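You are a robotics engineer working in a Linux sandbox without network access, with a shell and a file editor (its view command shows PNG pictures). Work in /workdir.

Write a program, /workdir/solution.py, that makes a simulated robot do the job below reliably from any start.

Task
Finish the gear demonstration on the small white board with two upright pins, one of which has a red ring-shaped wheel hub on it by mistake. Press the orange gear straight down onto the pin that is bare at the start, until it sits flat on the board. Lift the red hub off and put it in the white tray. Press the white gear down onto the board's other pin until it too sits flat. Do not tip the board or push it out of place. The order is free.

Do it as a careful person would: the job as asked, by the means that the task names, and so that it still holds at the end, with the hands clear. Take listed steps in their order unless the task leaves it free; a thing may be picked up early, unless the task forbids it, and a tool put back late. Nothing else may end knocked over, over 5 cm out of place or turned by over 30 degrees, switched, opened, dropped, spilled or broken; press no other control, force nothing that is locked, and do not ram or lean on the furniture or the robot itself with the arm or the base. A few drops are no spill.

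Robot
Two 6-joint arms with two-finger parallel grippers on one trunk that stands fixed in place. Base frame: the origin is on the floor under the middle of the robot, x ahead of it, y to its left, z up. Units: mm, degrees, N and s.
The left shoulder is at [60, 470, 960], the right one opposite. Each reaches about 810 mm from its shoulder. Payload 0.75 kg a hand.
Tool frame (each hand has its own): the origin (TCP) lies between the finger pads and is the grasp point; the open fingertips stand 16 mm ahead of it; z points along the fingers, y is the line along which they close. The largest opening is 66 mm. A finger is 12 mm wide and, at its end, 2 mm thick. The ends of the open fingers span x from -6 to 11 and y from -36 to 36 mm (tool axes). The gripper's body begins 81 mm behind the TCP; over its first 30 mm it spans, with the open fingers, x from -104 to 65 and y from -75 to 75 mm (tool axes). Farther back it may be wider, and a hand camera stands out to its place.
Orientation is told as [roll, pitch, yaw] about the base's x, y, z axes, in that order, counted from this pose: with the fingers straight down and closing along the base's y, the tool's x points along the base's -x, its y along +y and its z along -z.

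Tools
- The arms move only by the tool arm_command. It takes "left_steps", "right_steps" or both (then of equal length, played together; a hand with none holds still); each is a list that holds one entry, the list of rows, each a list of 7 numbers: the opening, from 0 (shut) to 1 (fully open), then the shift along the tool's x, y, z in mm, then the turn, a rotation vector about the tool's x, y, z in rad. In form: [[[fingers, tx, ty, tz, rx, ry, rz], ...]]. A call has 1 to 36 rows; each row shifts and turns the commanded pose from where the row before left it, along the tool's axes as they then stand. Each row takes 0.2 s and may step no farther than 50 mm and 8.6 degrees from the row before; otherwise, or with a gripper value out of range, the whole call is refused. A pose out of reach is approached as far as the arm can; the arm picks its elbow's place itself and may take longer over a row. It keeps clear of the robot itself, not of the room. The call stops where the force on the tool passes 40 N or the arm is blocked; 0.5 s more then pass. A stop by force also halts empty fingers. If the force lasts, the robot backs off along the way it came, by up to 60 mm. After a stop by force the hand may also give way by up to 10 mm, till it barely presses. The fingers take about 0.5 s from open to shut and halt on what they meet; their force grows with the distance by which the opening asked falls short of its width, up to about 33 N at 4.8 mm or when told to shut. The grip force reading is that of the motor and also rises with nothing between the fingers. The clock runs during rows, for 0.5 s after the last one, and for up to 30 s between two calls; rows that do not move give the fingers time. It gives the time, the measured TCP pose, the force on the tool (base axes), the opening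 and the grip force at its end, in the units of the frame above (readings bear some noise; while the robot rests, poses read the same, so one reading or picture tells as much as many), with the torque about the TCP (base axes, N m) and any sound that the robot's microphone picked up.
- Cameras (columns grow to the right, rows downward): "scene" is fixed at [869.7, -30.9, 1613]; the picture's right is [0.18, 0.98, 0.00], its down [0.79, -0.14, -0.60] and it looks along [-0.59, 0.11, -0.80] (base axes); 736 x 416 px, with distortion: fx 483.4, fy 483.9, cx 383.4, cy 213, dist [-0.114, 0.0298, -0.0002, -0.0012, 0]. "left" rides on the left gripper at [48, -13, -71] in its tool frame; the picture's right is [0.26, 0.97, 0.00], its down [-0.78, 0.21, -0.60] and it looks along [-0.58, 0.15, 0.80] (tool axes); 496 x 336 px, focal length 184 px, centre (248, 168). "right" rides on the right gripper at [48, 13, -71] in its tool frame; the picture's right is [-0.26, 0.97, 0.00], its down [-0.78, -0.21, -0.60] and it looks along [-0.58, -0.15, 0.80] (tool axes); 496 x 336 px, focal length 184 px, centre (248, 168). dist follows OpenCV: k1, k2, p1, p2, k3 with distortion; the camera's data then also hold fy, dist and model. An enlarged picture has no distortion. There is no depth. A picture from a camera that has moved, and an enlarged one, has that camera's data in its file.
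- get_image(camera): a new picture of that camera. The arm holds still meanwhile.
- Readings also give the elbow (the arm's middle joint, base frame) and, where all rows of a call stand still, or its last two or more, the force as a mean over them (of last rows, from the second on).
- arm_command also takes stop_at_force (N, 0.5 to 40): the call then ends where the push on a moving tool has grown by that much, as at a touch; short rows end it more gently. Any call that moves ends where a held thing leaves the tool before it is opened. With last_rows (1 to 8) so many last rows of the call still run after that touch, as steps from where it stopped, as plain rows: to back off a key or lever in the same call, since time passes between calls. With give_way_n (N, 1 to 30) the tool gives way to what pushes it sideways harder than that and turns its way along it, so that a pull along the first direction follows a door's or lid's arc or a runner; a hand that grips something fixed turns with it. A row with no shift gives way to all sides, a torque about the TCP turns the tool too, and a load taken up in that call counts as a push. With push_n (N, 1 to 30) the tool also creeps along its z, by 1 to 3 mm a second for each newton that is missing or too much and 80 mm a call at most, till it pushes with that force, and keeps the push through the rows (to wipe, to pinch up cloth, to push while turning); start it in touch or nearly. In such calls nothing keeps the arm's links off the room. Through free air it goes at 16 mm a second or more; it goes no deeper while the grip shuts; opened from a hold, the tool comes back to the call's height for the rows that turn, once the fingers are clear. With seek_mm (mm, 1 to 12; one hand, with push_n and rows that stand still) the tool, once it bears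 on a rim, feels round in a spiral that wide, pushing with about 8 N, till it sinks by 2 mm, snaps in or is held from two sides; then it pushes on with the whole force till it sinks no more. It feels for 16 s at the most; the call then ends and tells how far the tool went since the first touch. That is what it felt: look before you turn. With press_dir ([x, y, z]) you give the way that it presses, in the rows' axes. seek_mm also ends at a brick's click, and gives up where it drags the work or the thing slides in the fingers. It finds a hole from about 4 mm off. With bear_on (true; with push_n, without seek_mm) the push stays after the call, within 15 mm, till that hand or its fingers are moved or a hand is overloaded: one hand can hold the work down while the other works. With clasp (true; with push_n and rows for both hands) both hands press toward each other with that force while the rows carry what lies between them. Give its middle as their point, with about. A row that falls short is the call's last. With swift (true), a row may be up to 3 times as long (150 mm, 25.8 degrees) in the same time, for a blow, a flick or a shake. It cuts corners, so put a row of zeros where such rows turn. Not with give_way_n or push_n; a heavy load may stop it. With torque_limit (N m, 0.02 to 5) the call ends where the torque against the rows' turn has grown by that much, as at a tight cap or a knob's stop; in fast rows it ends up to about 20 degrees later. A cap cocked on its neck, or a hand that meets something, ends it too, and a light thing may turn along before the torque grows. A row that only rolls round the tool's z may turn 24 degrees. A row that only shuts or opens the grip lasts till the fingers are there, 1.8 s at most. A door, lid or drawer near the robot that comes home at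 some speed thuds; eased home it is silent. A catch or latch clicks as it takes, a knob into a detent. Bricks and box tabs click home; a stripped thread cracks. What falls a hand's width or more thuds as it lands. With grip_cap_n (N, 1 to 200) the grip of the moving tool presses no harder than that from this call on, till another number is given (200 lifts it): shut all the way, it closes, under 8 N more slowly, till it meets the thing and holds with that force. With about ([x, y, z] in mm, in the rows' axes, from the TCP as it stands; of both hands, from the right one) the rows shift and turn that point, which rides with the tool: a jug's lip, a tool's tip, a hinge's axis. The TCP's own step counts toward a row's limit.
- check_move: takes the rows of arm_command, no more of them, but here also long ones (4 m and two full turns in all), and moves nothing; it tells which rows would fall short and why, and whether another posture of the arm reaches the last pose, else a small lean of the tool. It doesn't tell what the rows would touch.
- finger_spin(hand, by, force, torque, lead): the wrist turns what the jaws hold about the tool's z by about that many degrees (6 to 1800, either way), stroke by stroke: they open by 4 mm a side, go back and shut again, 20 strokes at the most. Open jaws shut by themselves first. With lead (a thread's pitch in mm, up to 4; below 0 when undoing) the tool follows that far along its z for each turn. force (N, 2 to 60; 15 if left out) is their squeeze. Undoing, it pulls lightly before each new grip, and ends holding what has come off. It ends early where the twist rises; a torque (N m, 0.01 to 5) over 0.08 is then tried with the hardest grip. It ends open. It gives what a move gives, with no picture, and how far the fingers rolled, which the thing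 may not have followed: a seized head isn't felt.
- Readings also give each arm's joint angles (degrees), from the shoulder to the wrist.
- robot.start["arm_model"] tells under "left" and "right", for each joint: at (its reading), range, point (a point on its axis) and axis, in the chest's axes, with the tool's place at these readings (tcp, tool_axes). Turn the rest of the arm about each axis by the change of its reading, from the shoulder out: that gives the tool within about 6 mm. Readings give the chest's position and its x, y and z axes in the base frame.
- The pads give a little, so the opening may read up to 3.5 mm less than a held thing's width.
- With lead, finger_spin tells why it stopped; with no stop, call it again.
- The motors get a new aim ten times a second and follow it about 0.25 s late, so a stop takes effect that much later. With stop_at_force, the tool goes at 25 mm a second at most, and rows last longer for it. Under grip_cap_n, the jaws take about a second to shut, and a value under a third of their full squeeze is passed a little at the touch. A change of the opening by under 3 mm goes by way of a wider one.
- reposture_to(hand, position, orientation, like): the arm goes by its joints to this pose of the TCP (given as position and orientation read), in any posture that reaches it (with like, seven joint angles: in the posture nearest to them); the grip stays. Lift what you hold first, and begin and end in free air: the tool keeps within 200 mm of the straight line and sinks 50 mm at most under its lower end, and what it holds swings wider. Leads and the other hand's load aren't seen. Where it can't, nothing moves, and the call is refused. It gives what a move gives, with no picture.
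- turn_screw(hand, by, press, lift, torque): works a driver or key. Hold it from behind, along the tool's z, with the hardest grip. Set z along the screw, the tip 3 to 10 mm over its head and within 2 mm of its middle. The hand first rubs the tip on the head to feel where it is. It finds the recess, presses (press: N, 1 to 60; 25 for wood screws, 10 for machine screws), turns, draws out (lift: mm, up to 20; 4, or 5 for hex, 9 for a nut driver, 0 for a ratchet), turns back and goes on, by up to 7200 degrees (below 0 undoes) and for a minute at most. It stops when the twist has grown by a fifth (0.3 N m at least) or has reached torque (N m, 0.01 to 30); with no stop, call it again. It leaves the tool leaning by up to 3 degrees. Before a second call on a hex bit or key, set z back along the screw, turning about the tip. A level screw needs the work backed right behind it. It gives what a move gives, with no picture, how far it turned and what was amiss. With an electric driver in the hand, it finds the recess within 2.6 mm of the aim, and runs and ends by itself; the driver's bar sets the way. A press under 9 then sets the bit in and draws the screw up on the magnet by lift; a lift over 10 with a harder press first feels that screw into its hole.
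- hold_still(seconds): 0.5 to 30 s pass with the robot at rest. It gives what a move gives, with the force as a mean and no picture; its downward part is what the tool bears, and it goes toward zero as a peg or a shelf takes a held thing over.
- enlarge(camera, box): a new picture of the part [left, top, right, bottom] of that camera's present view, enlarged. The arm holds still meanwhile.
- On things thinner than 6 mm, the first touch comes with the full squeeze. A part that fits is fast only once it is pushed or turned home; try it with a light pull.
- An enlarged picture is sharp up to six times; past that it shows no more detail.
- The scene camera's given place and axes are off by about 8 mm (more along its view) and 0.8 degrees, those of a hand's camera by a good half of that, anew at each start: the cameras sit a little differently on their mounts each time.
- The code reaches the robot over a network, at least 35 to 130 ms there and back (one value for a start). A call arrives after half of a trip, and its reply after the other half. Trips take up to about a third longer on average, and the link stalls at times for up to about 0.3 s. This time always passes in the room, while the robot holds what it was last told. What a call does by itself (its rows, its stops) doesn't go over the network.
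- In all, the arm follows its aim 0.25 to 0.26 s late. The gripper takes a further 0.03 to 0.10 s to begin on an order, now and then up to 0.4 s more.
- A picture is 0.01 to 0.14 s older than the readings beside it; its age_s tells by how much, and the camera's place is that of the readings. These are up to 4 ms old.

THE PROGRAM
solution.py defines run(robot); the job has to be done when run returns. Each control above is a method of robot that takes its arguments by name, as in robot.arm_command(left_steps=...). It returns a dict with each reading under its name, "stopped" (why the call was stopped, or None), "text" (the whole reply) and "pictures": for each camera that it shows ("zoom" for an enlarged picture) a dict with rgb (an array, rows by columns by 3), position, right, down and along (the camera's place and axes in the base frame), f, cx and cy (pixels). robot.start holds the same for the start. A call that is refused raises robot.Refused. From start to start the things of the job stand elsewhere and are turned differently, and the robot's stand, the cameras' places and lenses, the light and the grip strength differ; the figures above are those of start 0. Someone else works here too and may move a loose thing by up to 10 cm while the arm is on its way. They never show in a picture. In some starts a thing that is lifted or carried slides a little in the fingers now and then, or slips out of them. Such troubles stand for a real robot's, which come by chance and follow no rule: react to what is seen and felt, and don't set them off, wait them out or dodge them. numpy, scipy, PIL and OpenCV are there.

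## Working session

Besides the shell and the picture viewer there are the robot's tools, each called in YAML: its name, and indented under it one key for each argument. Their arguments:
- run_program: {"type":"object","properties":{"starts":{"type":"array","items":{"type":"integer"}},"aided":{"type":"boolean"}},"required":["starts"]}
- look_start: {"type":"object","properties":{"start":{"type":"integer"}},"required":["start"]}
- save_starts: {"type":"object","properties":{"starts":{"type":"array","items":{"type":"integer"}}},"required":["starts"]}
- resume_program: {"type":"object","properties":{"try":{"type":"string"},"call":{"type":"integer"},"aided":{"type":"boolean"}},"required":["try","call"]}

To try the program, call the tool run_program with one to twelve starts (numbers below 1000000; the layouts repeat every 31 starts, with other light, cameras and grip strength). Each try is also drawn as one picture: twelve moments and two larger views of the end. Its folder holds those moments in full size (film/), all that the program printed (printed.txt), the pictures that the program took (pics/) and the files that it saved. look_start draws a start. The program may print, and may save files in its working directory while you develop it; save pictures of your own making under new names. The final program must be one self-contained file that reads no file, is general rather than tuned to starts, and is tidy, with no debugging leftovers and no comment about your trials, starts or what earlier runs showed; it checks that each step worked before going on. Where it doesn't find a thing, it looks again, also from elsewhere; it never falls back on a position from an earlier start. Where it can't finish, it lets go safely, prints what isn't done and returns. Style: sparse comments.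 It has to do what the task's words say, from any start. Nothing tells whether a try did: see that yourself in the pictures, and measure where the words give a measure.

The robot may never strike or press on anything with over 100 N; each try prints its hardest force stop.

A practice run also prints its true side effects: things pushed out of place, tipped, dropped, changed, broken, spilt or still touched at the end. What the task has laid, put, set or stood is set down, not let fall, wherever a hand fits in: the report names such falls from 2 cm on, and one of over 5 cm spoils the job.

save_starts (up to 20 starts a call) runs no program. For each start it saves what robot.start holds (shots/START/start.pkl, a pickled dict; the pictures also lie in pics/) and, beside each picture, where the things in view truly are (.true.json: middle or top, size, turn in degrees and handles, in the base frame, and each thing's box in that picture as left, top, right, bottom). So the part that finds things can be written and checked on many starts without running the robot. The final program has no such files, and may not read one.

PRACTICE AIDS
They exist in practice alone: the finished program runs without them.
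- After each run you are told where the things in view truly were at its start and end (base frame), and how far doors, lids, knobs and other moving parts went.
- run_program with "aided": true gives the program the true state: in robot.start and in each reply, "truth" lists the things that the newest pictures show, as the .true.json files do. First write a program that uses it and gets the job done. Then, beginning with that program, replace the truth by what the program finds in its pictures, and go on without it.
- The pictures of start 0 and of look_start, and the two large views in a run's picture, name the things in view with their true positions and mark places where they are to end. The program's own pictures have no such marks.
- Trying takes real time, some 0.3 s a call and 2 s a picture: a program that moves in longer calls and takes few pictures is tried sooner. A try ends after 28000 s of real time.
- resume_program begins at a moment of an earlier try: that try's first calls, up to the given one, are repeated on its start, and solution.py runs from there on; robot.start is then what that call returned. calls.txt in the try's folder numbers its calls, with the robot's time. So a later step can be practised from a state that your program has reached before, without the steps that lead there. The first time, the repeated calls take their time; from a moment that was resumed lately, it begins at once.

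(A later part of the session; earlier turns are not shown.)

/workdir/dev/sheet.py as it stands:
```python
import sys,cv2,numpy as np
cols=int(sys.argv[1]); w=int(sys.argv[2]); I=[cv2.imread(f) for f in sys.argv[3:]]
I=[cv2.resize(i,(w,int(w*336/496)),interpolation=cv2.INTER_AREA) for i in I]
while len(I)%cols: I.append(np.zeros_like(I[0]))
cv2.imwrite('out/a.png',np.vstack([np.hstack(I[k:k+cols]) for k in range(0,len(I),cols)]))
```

```bash
cd /workdir && awk '$1>20 && $1<135' runs/018_start104/trace.txt | grep -v "TRUE wheel\|board q\|SEARCH" | sed 's/cmd-read.*F/F/; s/ rise.*//; s/ s [0-9.]* / /; s/  */ /g' | cut -c1-125 | head -150
```

```text
 21.0 l n2 tool [405.5 -49.5 921.7] F [0.1 0. 4.9] w 62.2
 21.0 TRUE gear (397.0, -66.0, 905.0, 161.0, 0)
 22.8 l n5 tool [405.2 -49.6 920.6] F [-5.3 9.2 2.9] w 48.8
 22.8 TRUE gear (398.0, -65.0, 947.0, 161.0, 0)
 22.8 TRUE gear (444.0, 179.0, 904.0, -99.0, 0)
 24.8 l n7 tool [405.2 -49.5 963.3] F [ 0.2 0.7 -8.7] w 48.8 move err [0. 0.1 2.59] [-0.1 -0.2 -0.2]
 24.8 TRUE gear (398.0, -65.0, 948.0, 161.0, 0)
 24.8 #4 orange q 0.93 [407.94 -54.09 942.61] yaw -6.1 tilt 0.21 d [1. 0.7 0.5] 0.1s
 24.8 MOUNT left
 24.8 THREAD left 14.999999999999877
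 24.8 TRUE gear (450.0, 66.0, 947.0, -177.0, 1)
 24.8 TRUE gear (444.0, 179.0, 904.0, -99.0, 0)
 27.3 l n8 tool [453.9 82.6 961.2] F [ 14.3 -15.2 0.3] w 48.8 move err [2.99 1.39 0.98] [ 0.2 -0.3 0.2]
 27.3 #5 orange q 0.91 [458.45 79.87 940.43] yaw 16.9 tilt 0.29 d [ 0. -0. -0.1] 0.0s
 27.3 OVER board True load-goal [-2.03 -3.83 34.78] tilt 1.21 held [ 5.93 0.51 21.15]
 27.3 TRUE gear (451.0, 69.0, 936.0, -173.0, 1)
 30.8 l n10 tool [454.6 85.8 952. ] F [ 3.4 -1.9 6. ] w 48.8 settle err [-0.72 0.1 -1.31] [-0.2 0.1 -0. ]
 30.8 #7 orange q 0.90 [459.24 83.28 931.03] yaw 21.0 tilt 0.17 d [-0. 0.1 0. ] 0.0s
 30.8 OVER board True load-goal [-0.72 -1.1 23.77] tilt 0.29 held [ 5.97 0.54 21.08]
 30.8 TRUE gear (452.0, 70.0, 933.0, -173.0, 0)
 30.8 TRUE gear (444.0, 179.0, 904.0, -99.0, 0)
 33.9 l n10 tool [455.8 87.3 949.9] F [ 1.4 -1.5 5.8] w 48.8 settle err [ 0.76 0.69 -0.53] [ 0.2 -0. -0.2]
 33.9 #9 orange q 0.89 [460.17 84.67 928.8 ] yaw 21.0 tilt 0.24 d [ 0. 0. -0.] 0.0s
 33.9 OVER board True load-goal [-3.03 0.41 20.72] tilt 0.61 held [ 5.97 0.55 21.08]
 33.9 TRUE gear (455.0, 70.0, 932.0, -173.0, 1)
 39.4 l n10 tool [458.7 86.4 948.8] F [-0.2 -0.1 5.1] w 48.8 settle err [ 0.51 -0.32 -1.68] [ 0.1 0.1 -0.1]
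 39.4 #11 orange q 0.91 [463.19 83.93 927.84] yaw 21.0 tilt 0.13 d [-0.1 0. 0.1] 0.0s
 39.4 OVER board True load-goal [ 0.09 -0.13 19.71] tilt 0.10 held [ 6. 0.54 21. ]
 39.4 TRUE gear (455.0, 68.0, 931.0, -173.0, 1)
 39.4 TRUE gear (444.0, 179.0, 904.0, -99.0, 0)
 41.1 l n4 tool [459.4 85.2 946.9] F [ 4.9 -3.6 10.6] w 48.8
 41.1 TRUE gear (455.0, 68.0, 938.0, -173.0, 1)
 42.3 l n3 tool [459.2 84.8 954.1] F [ 1.2 -1.4 -8.5] w 48.8 move err [-0.2 -0.4 2. ] [-0.3 0. 0.1]
 42.3 TRUE gear (454.0, 70.0, 934.0, -173.0, 1)
 42.3 TRUE gear (444.0, 179.0, 904.0, -99.0, 0)
 44.9 l n10 tool [458. 86.6 949.8] F [ 0.3 -0.2 4.4] w 48.8 settle err [ 0.23 0.07 -0.57] [ 0.1 -0.1 -0.2]
 44.9 TRUE gear (454.0, 70.0, 933.0, -173.0, 1)
 44.9 #13 orange q 0.89 [462.63 83.69 928.8 ] yaw 21.0 tilt 0.19 d [ 0. -0. -0.1] 0.0s
 44.9 OVER board True load-goal [-0.72 -0.2 21.08] tilt 0.39 held [ 5.98 0.55 21.07]
 44.9 TRUE gear (454.0, 68.0, 931.0, -173.0, 1)
 44.9 TRUE gear (444.0, 179.0, 904.0, -99.0, 0)
 46.9 l n5 tool [458.5 85.3 947. ] F [ 4.2 -0.9 9.1] w 48.8
 46.9 TRUE gear (455.0, 68.0, 937.0, -173.0, 1)
 48.1 l n3 tool [458.8 84.7 952.8] F [-0.5 1.5 -8.8] w 48.8 move err [ 0.3 -0.6 0.62] [-0.3 -0.1 0.1]
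 48.1 TRUE gear (456.0, 69.0, 933.0, 178.0, 1)
 48.1 TRUE gear (444.0, 179.0, 904.0, -99.0, 0)
 50.8 l n10 tool [459.7 86.6 949.4] F [0.6 0.3 4.6] w 48.0 settle err [ 0.67 0.64 -1.01] [ 0.2 -0.1 -0.2]
 50.8 #15 orange q 0.90 [464.35 83.91 928.54] yaw 12.3 tilt 0.18 d [ 0.2 -0.1 -0.2] 0.3s
 50.8 OVER board True load-goal [ 1.01 -0.38 20.18] tilt 0.18 held [ 5.93 0.56 21.34]
 50.8 TRUE gear (456.0, 67.0, 931.0, 178.0, 1)
 50.8 TRUE gear board (482.0, 69.0, 913.0, 0.0, 0)
 52.7 l n4 tool [460.4 85. 947. ] F [ 5.8 -5.5 12. ] w 48.0
 52.7 TRUE gear (456.0, 67.0, 938.0, 178.0, 2)
 52.7 TRUE gear (444.0, 179.0, 904.0, -99.0, 0)
 53.9 l n3 tool [460.3 84.5 953.7] F [-0.8 0.5 -9.1] w 48.0 move err [-0.1 -0.5 1.3] [-0.3 -0.1 0.2]
 53.9 LOCATE left board
 53.9 TRUE gear (487.0, 76.0, 946.0, 167.0, 2)
 55.8 l n6 tool [490.7 91. 965.4] F [-14.9 10.2 -3.4] w 48.0 move err [0.72 0.77 0.16] [-0.1 0.1 0.2]
 55.8 TRUE gear (488.0, 76.0, 947.0, 167.0, 2)
 55.8 TRUE gear (444.0, 179.0, 904.0, -99.0, 0)
 55.8 spot board True [490.13 76.94 900. ] yaw 10.0 tilt 0.00 [0.9 0.66 0.49 0.44 0.41]
 55.8 TRUE gear (484.0, 66.0, 945.0, 165.0, 2)
 60.3 l n2 tool [488. 81. 964.] F [-15.4 13.8 -4.4] w 48.0 move err [ 0.98 1.21 -1.24] [ 0.1 -0. -0. ]
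 60.3 THREAD left 34.99999999999885
 60.3 TRUE gear (451.0, 58.0, 950.0, -155.0, 5)
 60.3 TRUE gear (444.0, 179.0, 904.0, -99.0, 0)
 65.5 l n8 tool [453.5 77.2 960.5] F [-10.8 16.1 -2.7] w 48.0 move err [-0.55 0.04 0.04] [-0.1 0.1 -0.1]
 65.5 #19 orange q 0.90 [458.82 77.17 939.27] yaw 40.0 tilt 0.29 d [-0.1 -0. -0.1] 0.0s
 65.5 OVER board True load-goal [ -4.67 -14.07 35.78] tilt 2.26 held [ 6.08 0.55 21.32]
 65.5 TRUE gear (455.0, 72.0, 945.0, -153.0, 3)
 67.3 l n2 tool [457.5 90.1 960.5] F [ 0.9 -1. 3.5] w 48.0 move err [ 0.33 -0.76 -0.01] [-0.1 -0.1 -0.2]
 67.3 #21 orange q 0.90 [462.86 90.51 939.04] yaw 41.6 tilt 0.15 d [ 0. 0. -0.] 0.0s
 67.3 OVER board True load-goal [-0.38 0.12 31.95] tilt 0.50 held [ 6.06 0.55 21.38]
 67.3 TRUE gear (455.0, 72.0, 935.0, -153.0, 3)
 67.3 TRUE gear (444.0, 179.0, 904.0, -99.0, 0)
 70.2 l n10 tool [457. 90.5 952. ] F [ 0. -0.4 3.7] w 48.0 settle err [-0.92 0.58 -1.57] [-0.1 -0.2 0.3]
 70.2 #23 orange q 0.87 [462.59 90.65 930.74] yaw 42.0 tilt 0.18 d [-0. -0. 0.] 0.0s
 70.2 OVER board True load-goal [-0.35 2.19 22.89] tilt 2.51 held [ 6.08 0.51 21.31]
 70.2 TRUE gear (455.0, 69.0, 930.0, -153.0, 2)
 75.2 l n10 tool [457.6 86.7 950.9] F [0.4 0.2 4.5] w 47.8 settle err [-0.31 -0.51 0.18] [ 0. -0.2 0. ]
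 75.2 #25 orange q 0.90 [462.14 86.94 925.92] yaw 41.4 tilt 1.82 d [-1.2 -0.1 -3.6] 0.3s
 75.2 OVER board True load-goal [-0.53 -0.19 18.12] tilt 1.95 held [ 8.93 0.4 23.8 ]
 75.2 TRUE gear (455.0, 69.0, 937.0, -153.0, 2)
 75.2 TRUE gear (444.0, 179.0, 904.0, -99.0, 0)
 79.7 l n3 tool [457.8 86.3 957. ] F [ 0.3 1.9 -9.5] w 47.8 move err [-0.1 -0.37 1. ] [ 0.2 0. -0.3]
 79.7 TRUE gear (455.0, 69.0, 934.0, -152.0, 1)
 82.3 l n10 tool [457.6 86.8 953.9] F [0.3 0.5 4.1] w 47.8 settle err [-0.25 0.55 -0.19] [ 0.1 -0. -0. ]
 82.3 #27 orange q 0.94 [462.23 87.25 928.96] yaw 41.8 tilt 0.22 d [-0.1 0. -0. ] 0.0s
 82.3 OVER board True load-goal [-0.35 0.04 21.52] tilt 0.42 held [ 9. 0.42 23.76]
 82.3 TRUE gear (456.0, 68.0, 930.0, -153.0, 0)
 82.3 TRUE gear (444.0, 179.0, 904.0, -99.0, 0)
 82.3 TRUE gear board (483.0, 69.0, 913.0, 0.0, 0)
 84.4 l n5 tool [459. 85.3 950.7] F [ 6.2 -8.4 12.7] w 47.8
 84.4 TRUE gear (457.0, 67.0, 937.0, -153.0, 0)
 85.6 l n3 tool [458.8 84.2 957.3] F [ 1.1 -0.2 -8.7] w 47.8 move err [-0.2 -1.1 1.4] [ 0.1 0.1 -0.3]
 85.6 TRUE gear (455.0, 69.0, 934.0, -153.0, 1)
 85.6 TRUE gear (444.0, 179.0, 904.0, -99.0, 0)
 88.2 l n10 tool [457.4 86.8 954. ] F [ 3.2 -3.6 6. ] w 47.8 settle err [ 0.5 0.07 -0.11] [-0. 0.1 0. ]
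 88.2 #29 orange q 0.93 [462.11 87.34 929.58] yaw 41.4 tilt 0.12 d [ 0. -0. 0.] 0.0s
 88.2 OVER board True load-goal [-1.13 0.49 21.21] tilt 0.20 held [ 8.98 0.4 23.75]
 88.2 TRUE gear (456.0, 67.0, 930.0, -153.0, 0)
 88.2 TRUE gear board (483.0, 68.0, 913.0, 0.0, 0)
 90.2 l n5 tool [458.7 85.5 950.5] F [ 5.1 -5.4 12.2] w 47.8
 90.2 TRUE gear (456.0, 67.0, 938.0, -154.0, 0)
 90.2 TRUE gear (444.0, 179.0, 904.0, -99.0, 0)
 91.5 l n3 tool [458.7 84.7 957.3] F [ 2.3 -2.2 -7.5] w 47.8 move err [ 0. -0.8 1.47] [ 0.1 0.1 -0.3]
 91.5 TRUE gear (457.0, 69.0, 935.0, -153.0, 0)
 94.1 l n10 tool [459.1 86.3 955.3] F [ 2.9 -2.5 5.6] w 47.8 settle err [ 0.07 -0.19 1.23] [ 0. -0.2 0. ]
 94.1 #31 orange q 0.90 [464.2 86.79 930.89] yaw 41.5 tilt 0.08 d [-0. 0. -0.] 0.0s
 94.1 OVER board True load-goal [ 0.43 0.31 22.96] tilt 0.22 held [ 9.01 0.43 23.78]
 94.1 TRUE gear (457.0, 66.0, 930.0, -153.0, 1)
 94.1 TRUE gear (444.0, 179.0, 904.0, -99.0, 0)
 94.1 TRUE gear board (484.0, 67.0, 913.0, 0.0, 0)
 96.0 l n5 tool [459.9 84.2 950.5] F [ 5.2 -7.6 12.8] w 47.8
 96.0 TRUE gear (457.0, 66.0, 938.0, -153.0, 1)
 97.2 l n3 tool [459.7 83.5 957.5] F [ 3.2 -3.2 -7. ] w 47.8 move err [-0.2 -0.7 1.59] [ 0.1 0.2 -0.3]
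 97.2 LOCATE left board
 97.2 TRUE gear (468.0, 98.0, 912.0, -161.0, 0)
 97.2 TRUE gear (444.0, 179.0, 904.0, -99.0, 0)
 97.2 !! TEXT ight_elbow: [11.5, -481.3, 1262.3] | left joints allow a turn about the tool's z of: [200.0, -140.0] | chest po
 99.3 l n10 tool [474.6 87.8 966.2] F [-3. 3.5 -1.6] w 0.0
 99.3 !! FAIL in search the left arm was stopped: stopped in row 8 (left hand): the held thing left the tool; the commanded p
 99.3 !! FAIL in locate the left arm was stopped: stopped in row 8 (left hand): the held thing left the tool; the commanded p
 99.3 !! FAIL in mount the left arm was stopped: stopped in row 8 (left hand): the held thing left the tool; the commanded po
 99.3 LET_GO left
 101.1 l n4 tool [474.5 87.9 966.4] F [-2.7 5.3 -2. ] w 65.7
 102.2 l n2 tool [474.5 87.8 966.5] F [-3.2 4.3 -2.2] w 65.7 move err [ 0. -0.1 0.1] [0. 0. 0.]
 102.2 LOCATE left orange
 104.0 l n6 tool [467.3 95.7 982.5] F [-18.9 16.9 -6.6] w 65.7 move err [-2.51 0.39 4.94] [ 0.1 -0.6 -0.1]
 104.0 #33 orange q 0.99 [470.64 101.23 913.84] yaw 8.2 tilt 4.63 d [-8.9 14.8 13.8] 0.4s
 104.0 CHECK left orange
 106.0 l n3 tool [ 471.8 107.1 1026.1] F [-16.6 12.7 -8.7] w 65.7 move err [-1.18 -0.72 -4.58] [ 0.2 0.3 -0.1]
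 106.0 #35 orange q 0.98 [470.88 105.51 907.7 ] yaw 7.3 tilt 0.29 d [ 5. 16.4 -6.1] 0.3s
 106.0 in_place orange False [14.31 30.14 -0.3 ] yaw 4.6 tilt 0.29
 106.0 PICK left orange 10
 113.2 l n13 tool [472.9 106.1 943.1] F [-3.8 3.8 2.7] w 62.3 settle err [1.18 1.19 0.72] [ 0.1 -0.5 0.3]
 113.2 #36 orange q 0.97 [471.33 105.88 908.9 ] yaw 8.6 tilt 0.10 d [0.4 0.4 1.2] 0.1s
 113.2 TRUE gear (468.0, 97.0, 912.0, -161.0, 0)
 115.0 l n5 tool [473. 105.5 932.9] F [ 7.3 -4.2 9.1] w 61.8
 115.0 TRUE gear board (484.0, 66.0, 913.0, 0.0, 0)
 116.2 l n3 tool [473.4 104.7 932.5] F [10.9 -8.2 14.6] w 61.6
 116.2 !! FAIL in pick the fingers met something beside the orange
 116.2 LET_GO left
 116.2 TRUE gear (468.0, 96.0, 912.0, -161.0, 0)
 116.2 TRUE gear (444.0, 179.0, 904.0, -99.0, 0)
 116.2 TRUE gear board (483.0, 65.0, 913.0, 0.0, 0)
 117.7 l n4 tool [473.8 104.7 932.5] F [ 9.5 -6.1 12.8] w 65.6
 117.7 TRUE gear (468.0, 96.0, 912.0, -160.0, 0)
 119.1 l n4 tool [473.7 105.2 960.6] F [-0.4 0.4 -7.9] w 65.5 move err [-0.1 0.5 2.57] [-0.1 -0.1 0.1]
 119.1 LOCATE left orange
```

```bash
cd /workdir && R=runs/018_start104; grep "board q" $R/trace.txt | head -16 | cut -c1-110;  python dev/sheet.py 3 640 $R/fit006.jpg $R/fit008.jpg $R/fit010.jpg $R/fit017.jpg $R/fit022.jpg $R/fit028.jpg
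```

```text
  11.6   #1 board q 0.92 s 0.06 [471.1   74.8  894.56] yaw 1.6 tilt 6.55 d [ 4.6  7.8 -5.4] 0.7s
  27.3   #6 board q 0.92 s 0.13 [489.66  87.95 897.62] yaw 6.0 tilt 1.27 d [ 4.1  8.5 -2.4] 0.6s
  30.8   #8 board q 1.00 s 0.33 [489.64  87.79 899.25] yaw 6.2 tilt 0.19 d [-0.4  1.2 -0.8] 0.1s
  33.9   #10 board q 0.85 s 0.15 [493.36  87.95 900.45] yaw 6.2 tilt 0.67 d [3.7 0.3 0.4] 2.5s
  39.4   #12 board q 0.81 s 0.17 [492.85  87.34 900.07] yaw 6.2 tilt 0.17 d [ 0.  -0.4  0.1] 0.1s
  44.9   #14 board q 0.94 s 0.16 [493.18  87.11 899.74] yaw 6.2 tilt 0.20 d [ 0.2 -0.1 -0.3] 0.1s
  50.8   #16 board q 0.85 s 0.15 [493.11  87.45 900.35] yaw 6.2 tilt 0.03 d [-0.   0.2  0.4] 0.1s
  55.8   #17 board q 0.58 s 0.12 [490.2   77.92 902.5 ] yaw 4.8 tilt 1.28 d [-2.9 -9.5  2.5] 2.8s
  60.3   #18 board q 0.78 s 0.08 [489.06  78.77 902.3 ] yaw 5.2 tilt 1.34 d [-1.1  1.8  2.3] 2.7s
  65.5   #20 board q 0.85 s 0.18 [489.96  95.99 894.62] yaw 6.8 tilt 2.35 d [ 0.5 15.8 -5.4] 0.5s
  67.3   #22 board q 0.84 s 0.13 [492.78  94.02 898.89] yaw 6.7 tilt 0.40 d [ 0.4 -0.8 -1.1] 0.1s
  70.2   #24 board q 0.78 s 0.15 [492.78  93.27 899.73] yaw 6.7 tilt 2.38 d [-0.4 -0.6 -0.3] 2.1s
  75.2   #26 board q 0.79 s 0.11 [492.26  91.02 899.65] yaw 6.7 tilt 0.81 d [-0.9 -0.1 -0.3] 2.7s
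  82.3   #28 board q 0.83 s 0.13 [492.46  90.48 899.51] yaw 6.3 tilt 0.21 d [-0.1  0.1 -0.5] 0.1s
  88.2   #30 board q 0.82 s 0.12 [493.08  90.22 900.34] yaw 6.5 tilt 0.26 d [ 0.7 -0.4  0.3] 0.1s
  94.1   #32 board q 0.82 s 0.13 [493.64  89.93 899.98] yaw 6.5 tilt 0.20 d [ 0.5 -0.5 -0. ] 0.1s
```

View /workdir/out/a.png

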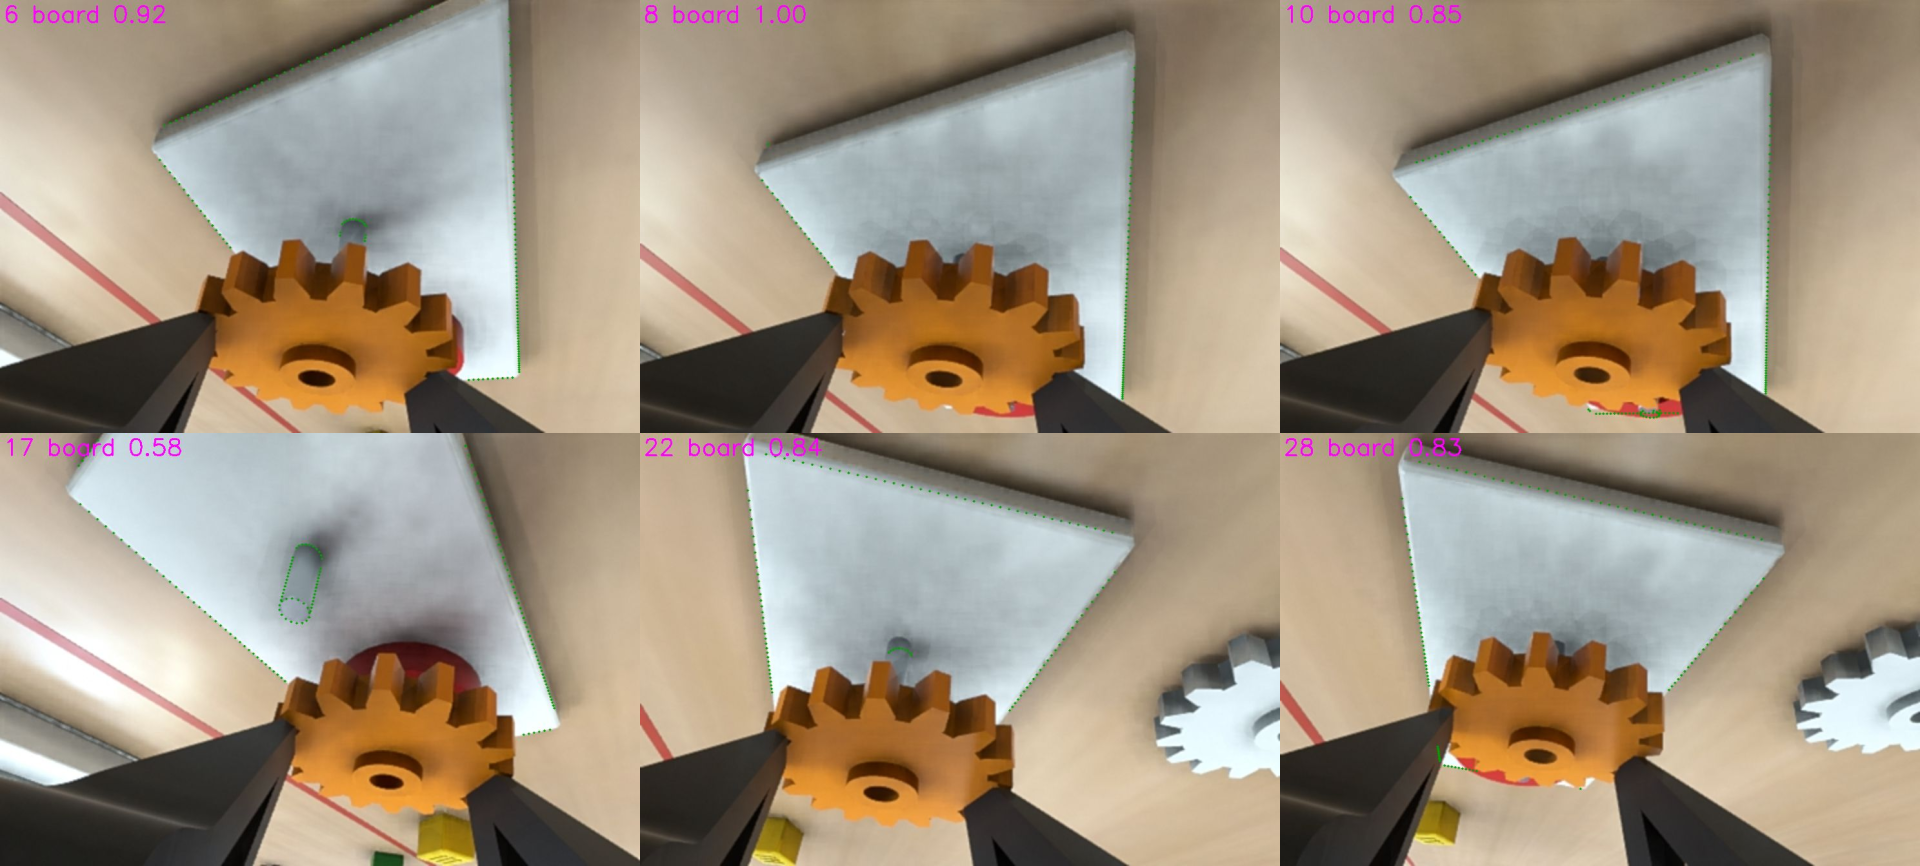

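```bash
cd /workdir && for s in 100 101 102 103 107 108; do grep -B1 "OVER board False" runs/018_start$s/trace.txt | grep "#" | cut -c1-100; done; F=""; for s in 100 101 102 103 107 108; do n=$(grep -B1 "OVER board False" runs/018_start$s/trace.txt | grep -o "#[0-9]*" | head -1 | tr -d '#'); F="$F runs/018_start$s/fit$(printf %03d $n).jpg"; done; python dev/sheet.py 3 560 $F; awk '$1>143 && $1<172' runs/018_start102/trace.txt | grep -v "TRUE wheel\| q \|SEARCH" | sed 's/cmd-read.*F/F/; s/ rise.*//; s/  */ /g' | cut -c1-125
```

```text
 125.8   #32 board q 1.00 s 29.79 [481.18  59.74 900.98] yaw 3.7 tilt 0.60 d [-0.8 -4.2  1. ] 0.7s
 135.4   #44 board q 0.88 s 1.91 [527.09 132.46 902.11] yaw 3.9 tilt 1.29 d [-2.2 -0.1  2.1] 0.1s
 146.1   #36 board q 1.00 s 2.55 [547.25 173.81 901.03] yaw -3.1 tilt 0.24 d [2.  1.5 1. ] 0.1s
 191.2   #49 board q 0.73 s 29.94 [545.95 168.69 899.55] yaw -3.5 tilt 0.14 d [-0.1 -0.9 -0.4] 2.0s
 122.5   #33 board q 1.00 s 2.45 [569.7  162.21 898.77] yaw -1.8 tilt 0.40 d [-0.7  0.7 -1.2] 0.1s
 117.7   #31 board q 0.97 s 2.29 [542.96 166.22 899.57] yaw -4.3 tilt 0.12 d [-1.7  0.3 -0.4] 0.1s
 128.0   #38 board q 1.00 s 29.99 [530.99 164.54 899.69] yaw -1.8 tilt 0.04 d [-0.  -0.2 -0.3] 0.1s
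 144.1 l n6 tool [552. 263.9 962.5] F [-3.5 1.4 -9.7] w 48.8 move err [0.1 0.2 1.9] [ 0.3 0.2 -0. ]
 144.1 TRUE gear (516.0, 168.0, 912.0, -176.0, 0)
 144.1 MOUNT left
 144.1 THREAD left -1.3960751713764452
 144.1 TRUE gear (571.0, 166.0, 939.0, -124.0, 1)
 146.1 l n6 tool [571.3 172.2 956.6] F [-23.2 12.8 -6.8] w 48.8 move err [-0.78 1.22 -3.23] [0. 0.3 0. ]
 146.1 OVER board False load-goal [-0.49 0.52 27.89] tilt 0.25 held [ 5.74 0.22 20.08]
 146.1 LOCATE left board
 146.1 TRUE gear (543.0, 168.0, 948.0, -132.0, 1)
 147.9 l n3 tool [543.3 173.7 964.5] F [ 24.3 -12.8 3.3] w 48.5 move err [-0.72 0.63 -0.2 ] [-0.3 -0.1 0. ]
 147.9 TRUE gear (516.0, 168.0, 912.0, -176.0, 0)
 147.9 THREAD left 66.1039248286237
 147.9 TRUE gear (576.0, 166.0, 947.0, -67.0, 6)
 151.9 l n12 tool [573.1 173. 957.9] F [-26.6 20.1 -8.2] w 48.5 move err [-0.69 1.51 -1.94] [0.2 0.2 0.1]
 151.9 OVER board True load-goal [ 3.24 -2.36 34.4 ] tilt 5.56 held [ 5.79 0.21 20.37]
 151.9 !! FAIL in thread a place is out of reach
 151.9 !! FAIL in mount a place is out of reach
 151.9 LET_GO left
 151.9 SET_DOWN left [406.46 112.06 900. ] yaw 0.0 tilt 0.00
 151.9 TRUE gear (407.0, 104.0, 942.0, -149.0, 5)
 159.6 l n15 tool [406.3 109. 963.6] F [ 13.4 -14.4 0.1] w 48.5 move err [ 0.71 -4.13 3.43] [-0.3 -0.1 -0.3]
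 159.6 TRUE gear (516.0, 168.0, 912.0, -176.0, 0)
 159.6 TRUE gear (407.0, 105.0, 942.0, -149.0, 5)
 159.6 TRUE gear (407.0, 108.0, 905.0, -148.0, 3)
 162.0 l n8 tool [407.3 112.8 931.4] F [-0.8 0.3 8.8] w 47.7 move err [ 1.76 -0.37 4.2 ] [-0.5 -0.3 -0.1]
 162.0 TRUE gear (516.0, 168.0, 912.0, -176.0, 0)
 162.0 TRUE gear (408.0, 106.0, 905.0, -148.0, 2)
 163.4 l n4 tool [408.8 111.1 930.9] F [ 3.7 -3.9 16.1] w 47.7
 163.4 !! FAIL in set_down no level place for the white
 163.4 SET_DOWN left [386.46 62.06 900. ] yaw 0.0 tilt 0.00
 163.4 TRUE gear (387.0, 60.0, 935.0, -152.0, 2)
 165.6 l n7 tool [386.4 64.5 961.1] F [-12.3 16.2 -5.4] w 47.9 move err [0.76 1.25 0.9 ] [-0.2 0.2 0.1]
 165.6 TRUE gear (516.0, 168.0, 912.0, -176.0, 0)
 165.6 TRUE gear (385.0, 58.0, 907.0, -154.0, 5)
 167.9 l n6 tool [385.1 62.3 932.3] F [ 5.8 -6. 10. ] w 47.9 move err [-0.72 0.06 0.48] [-0.2 -0. -0.1]
 167.9 TRUE gear (386.0, 57.0, 906.0, -154.0, 4)
 169.3 l n4 tool [385.9 61.1 931.2] F [ 0.5 1. 12.8] w 47.7
 169.3 RELEASE left
 169.3 TRUE gear (516.0, 168.0, 912.0, -176.0, 0)
 169.3 TRUE gear (386.0, 57.0, 904.0, -154.0, 0)
 170.9 l n4 tool [384.8 60.9 925.7] F [ 3.7 -2.7 10.3] w 56.5
```

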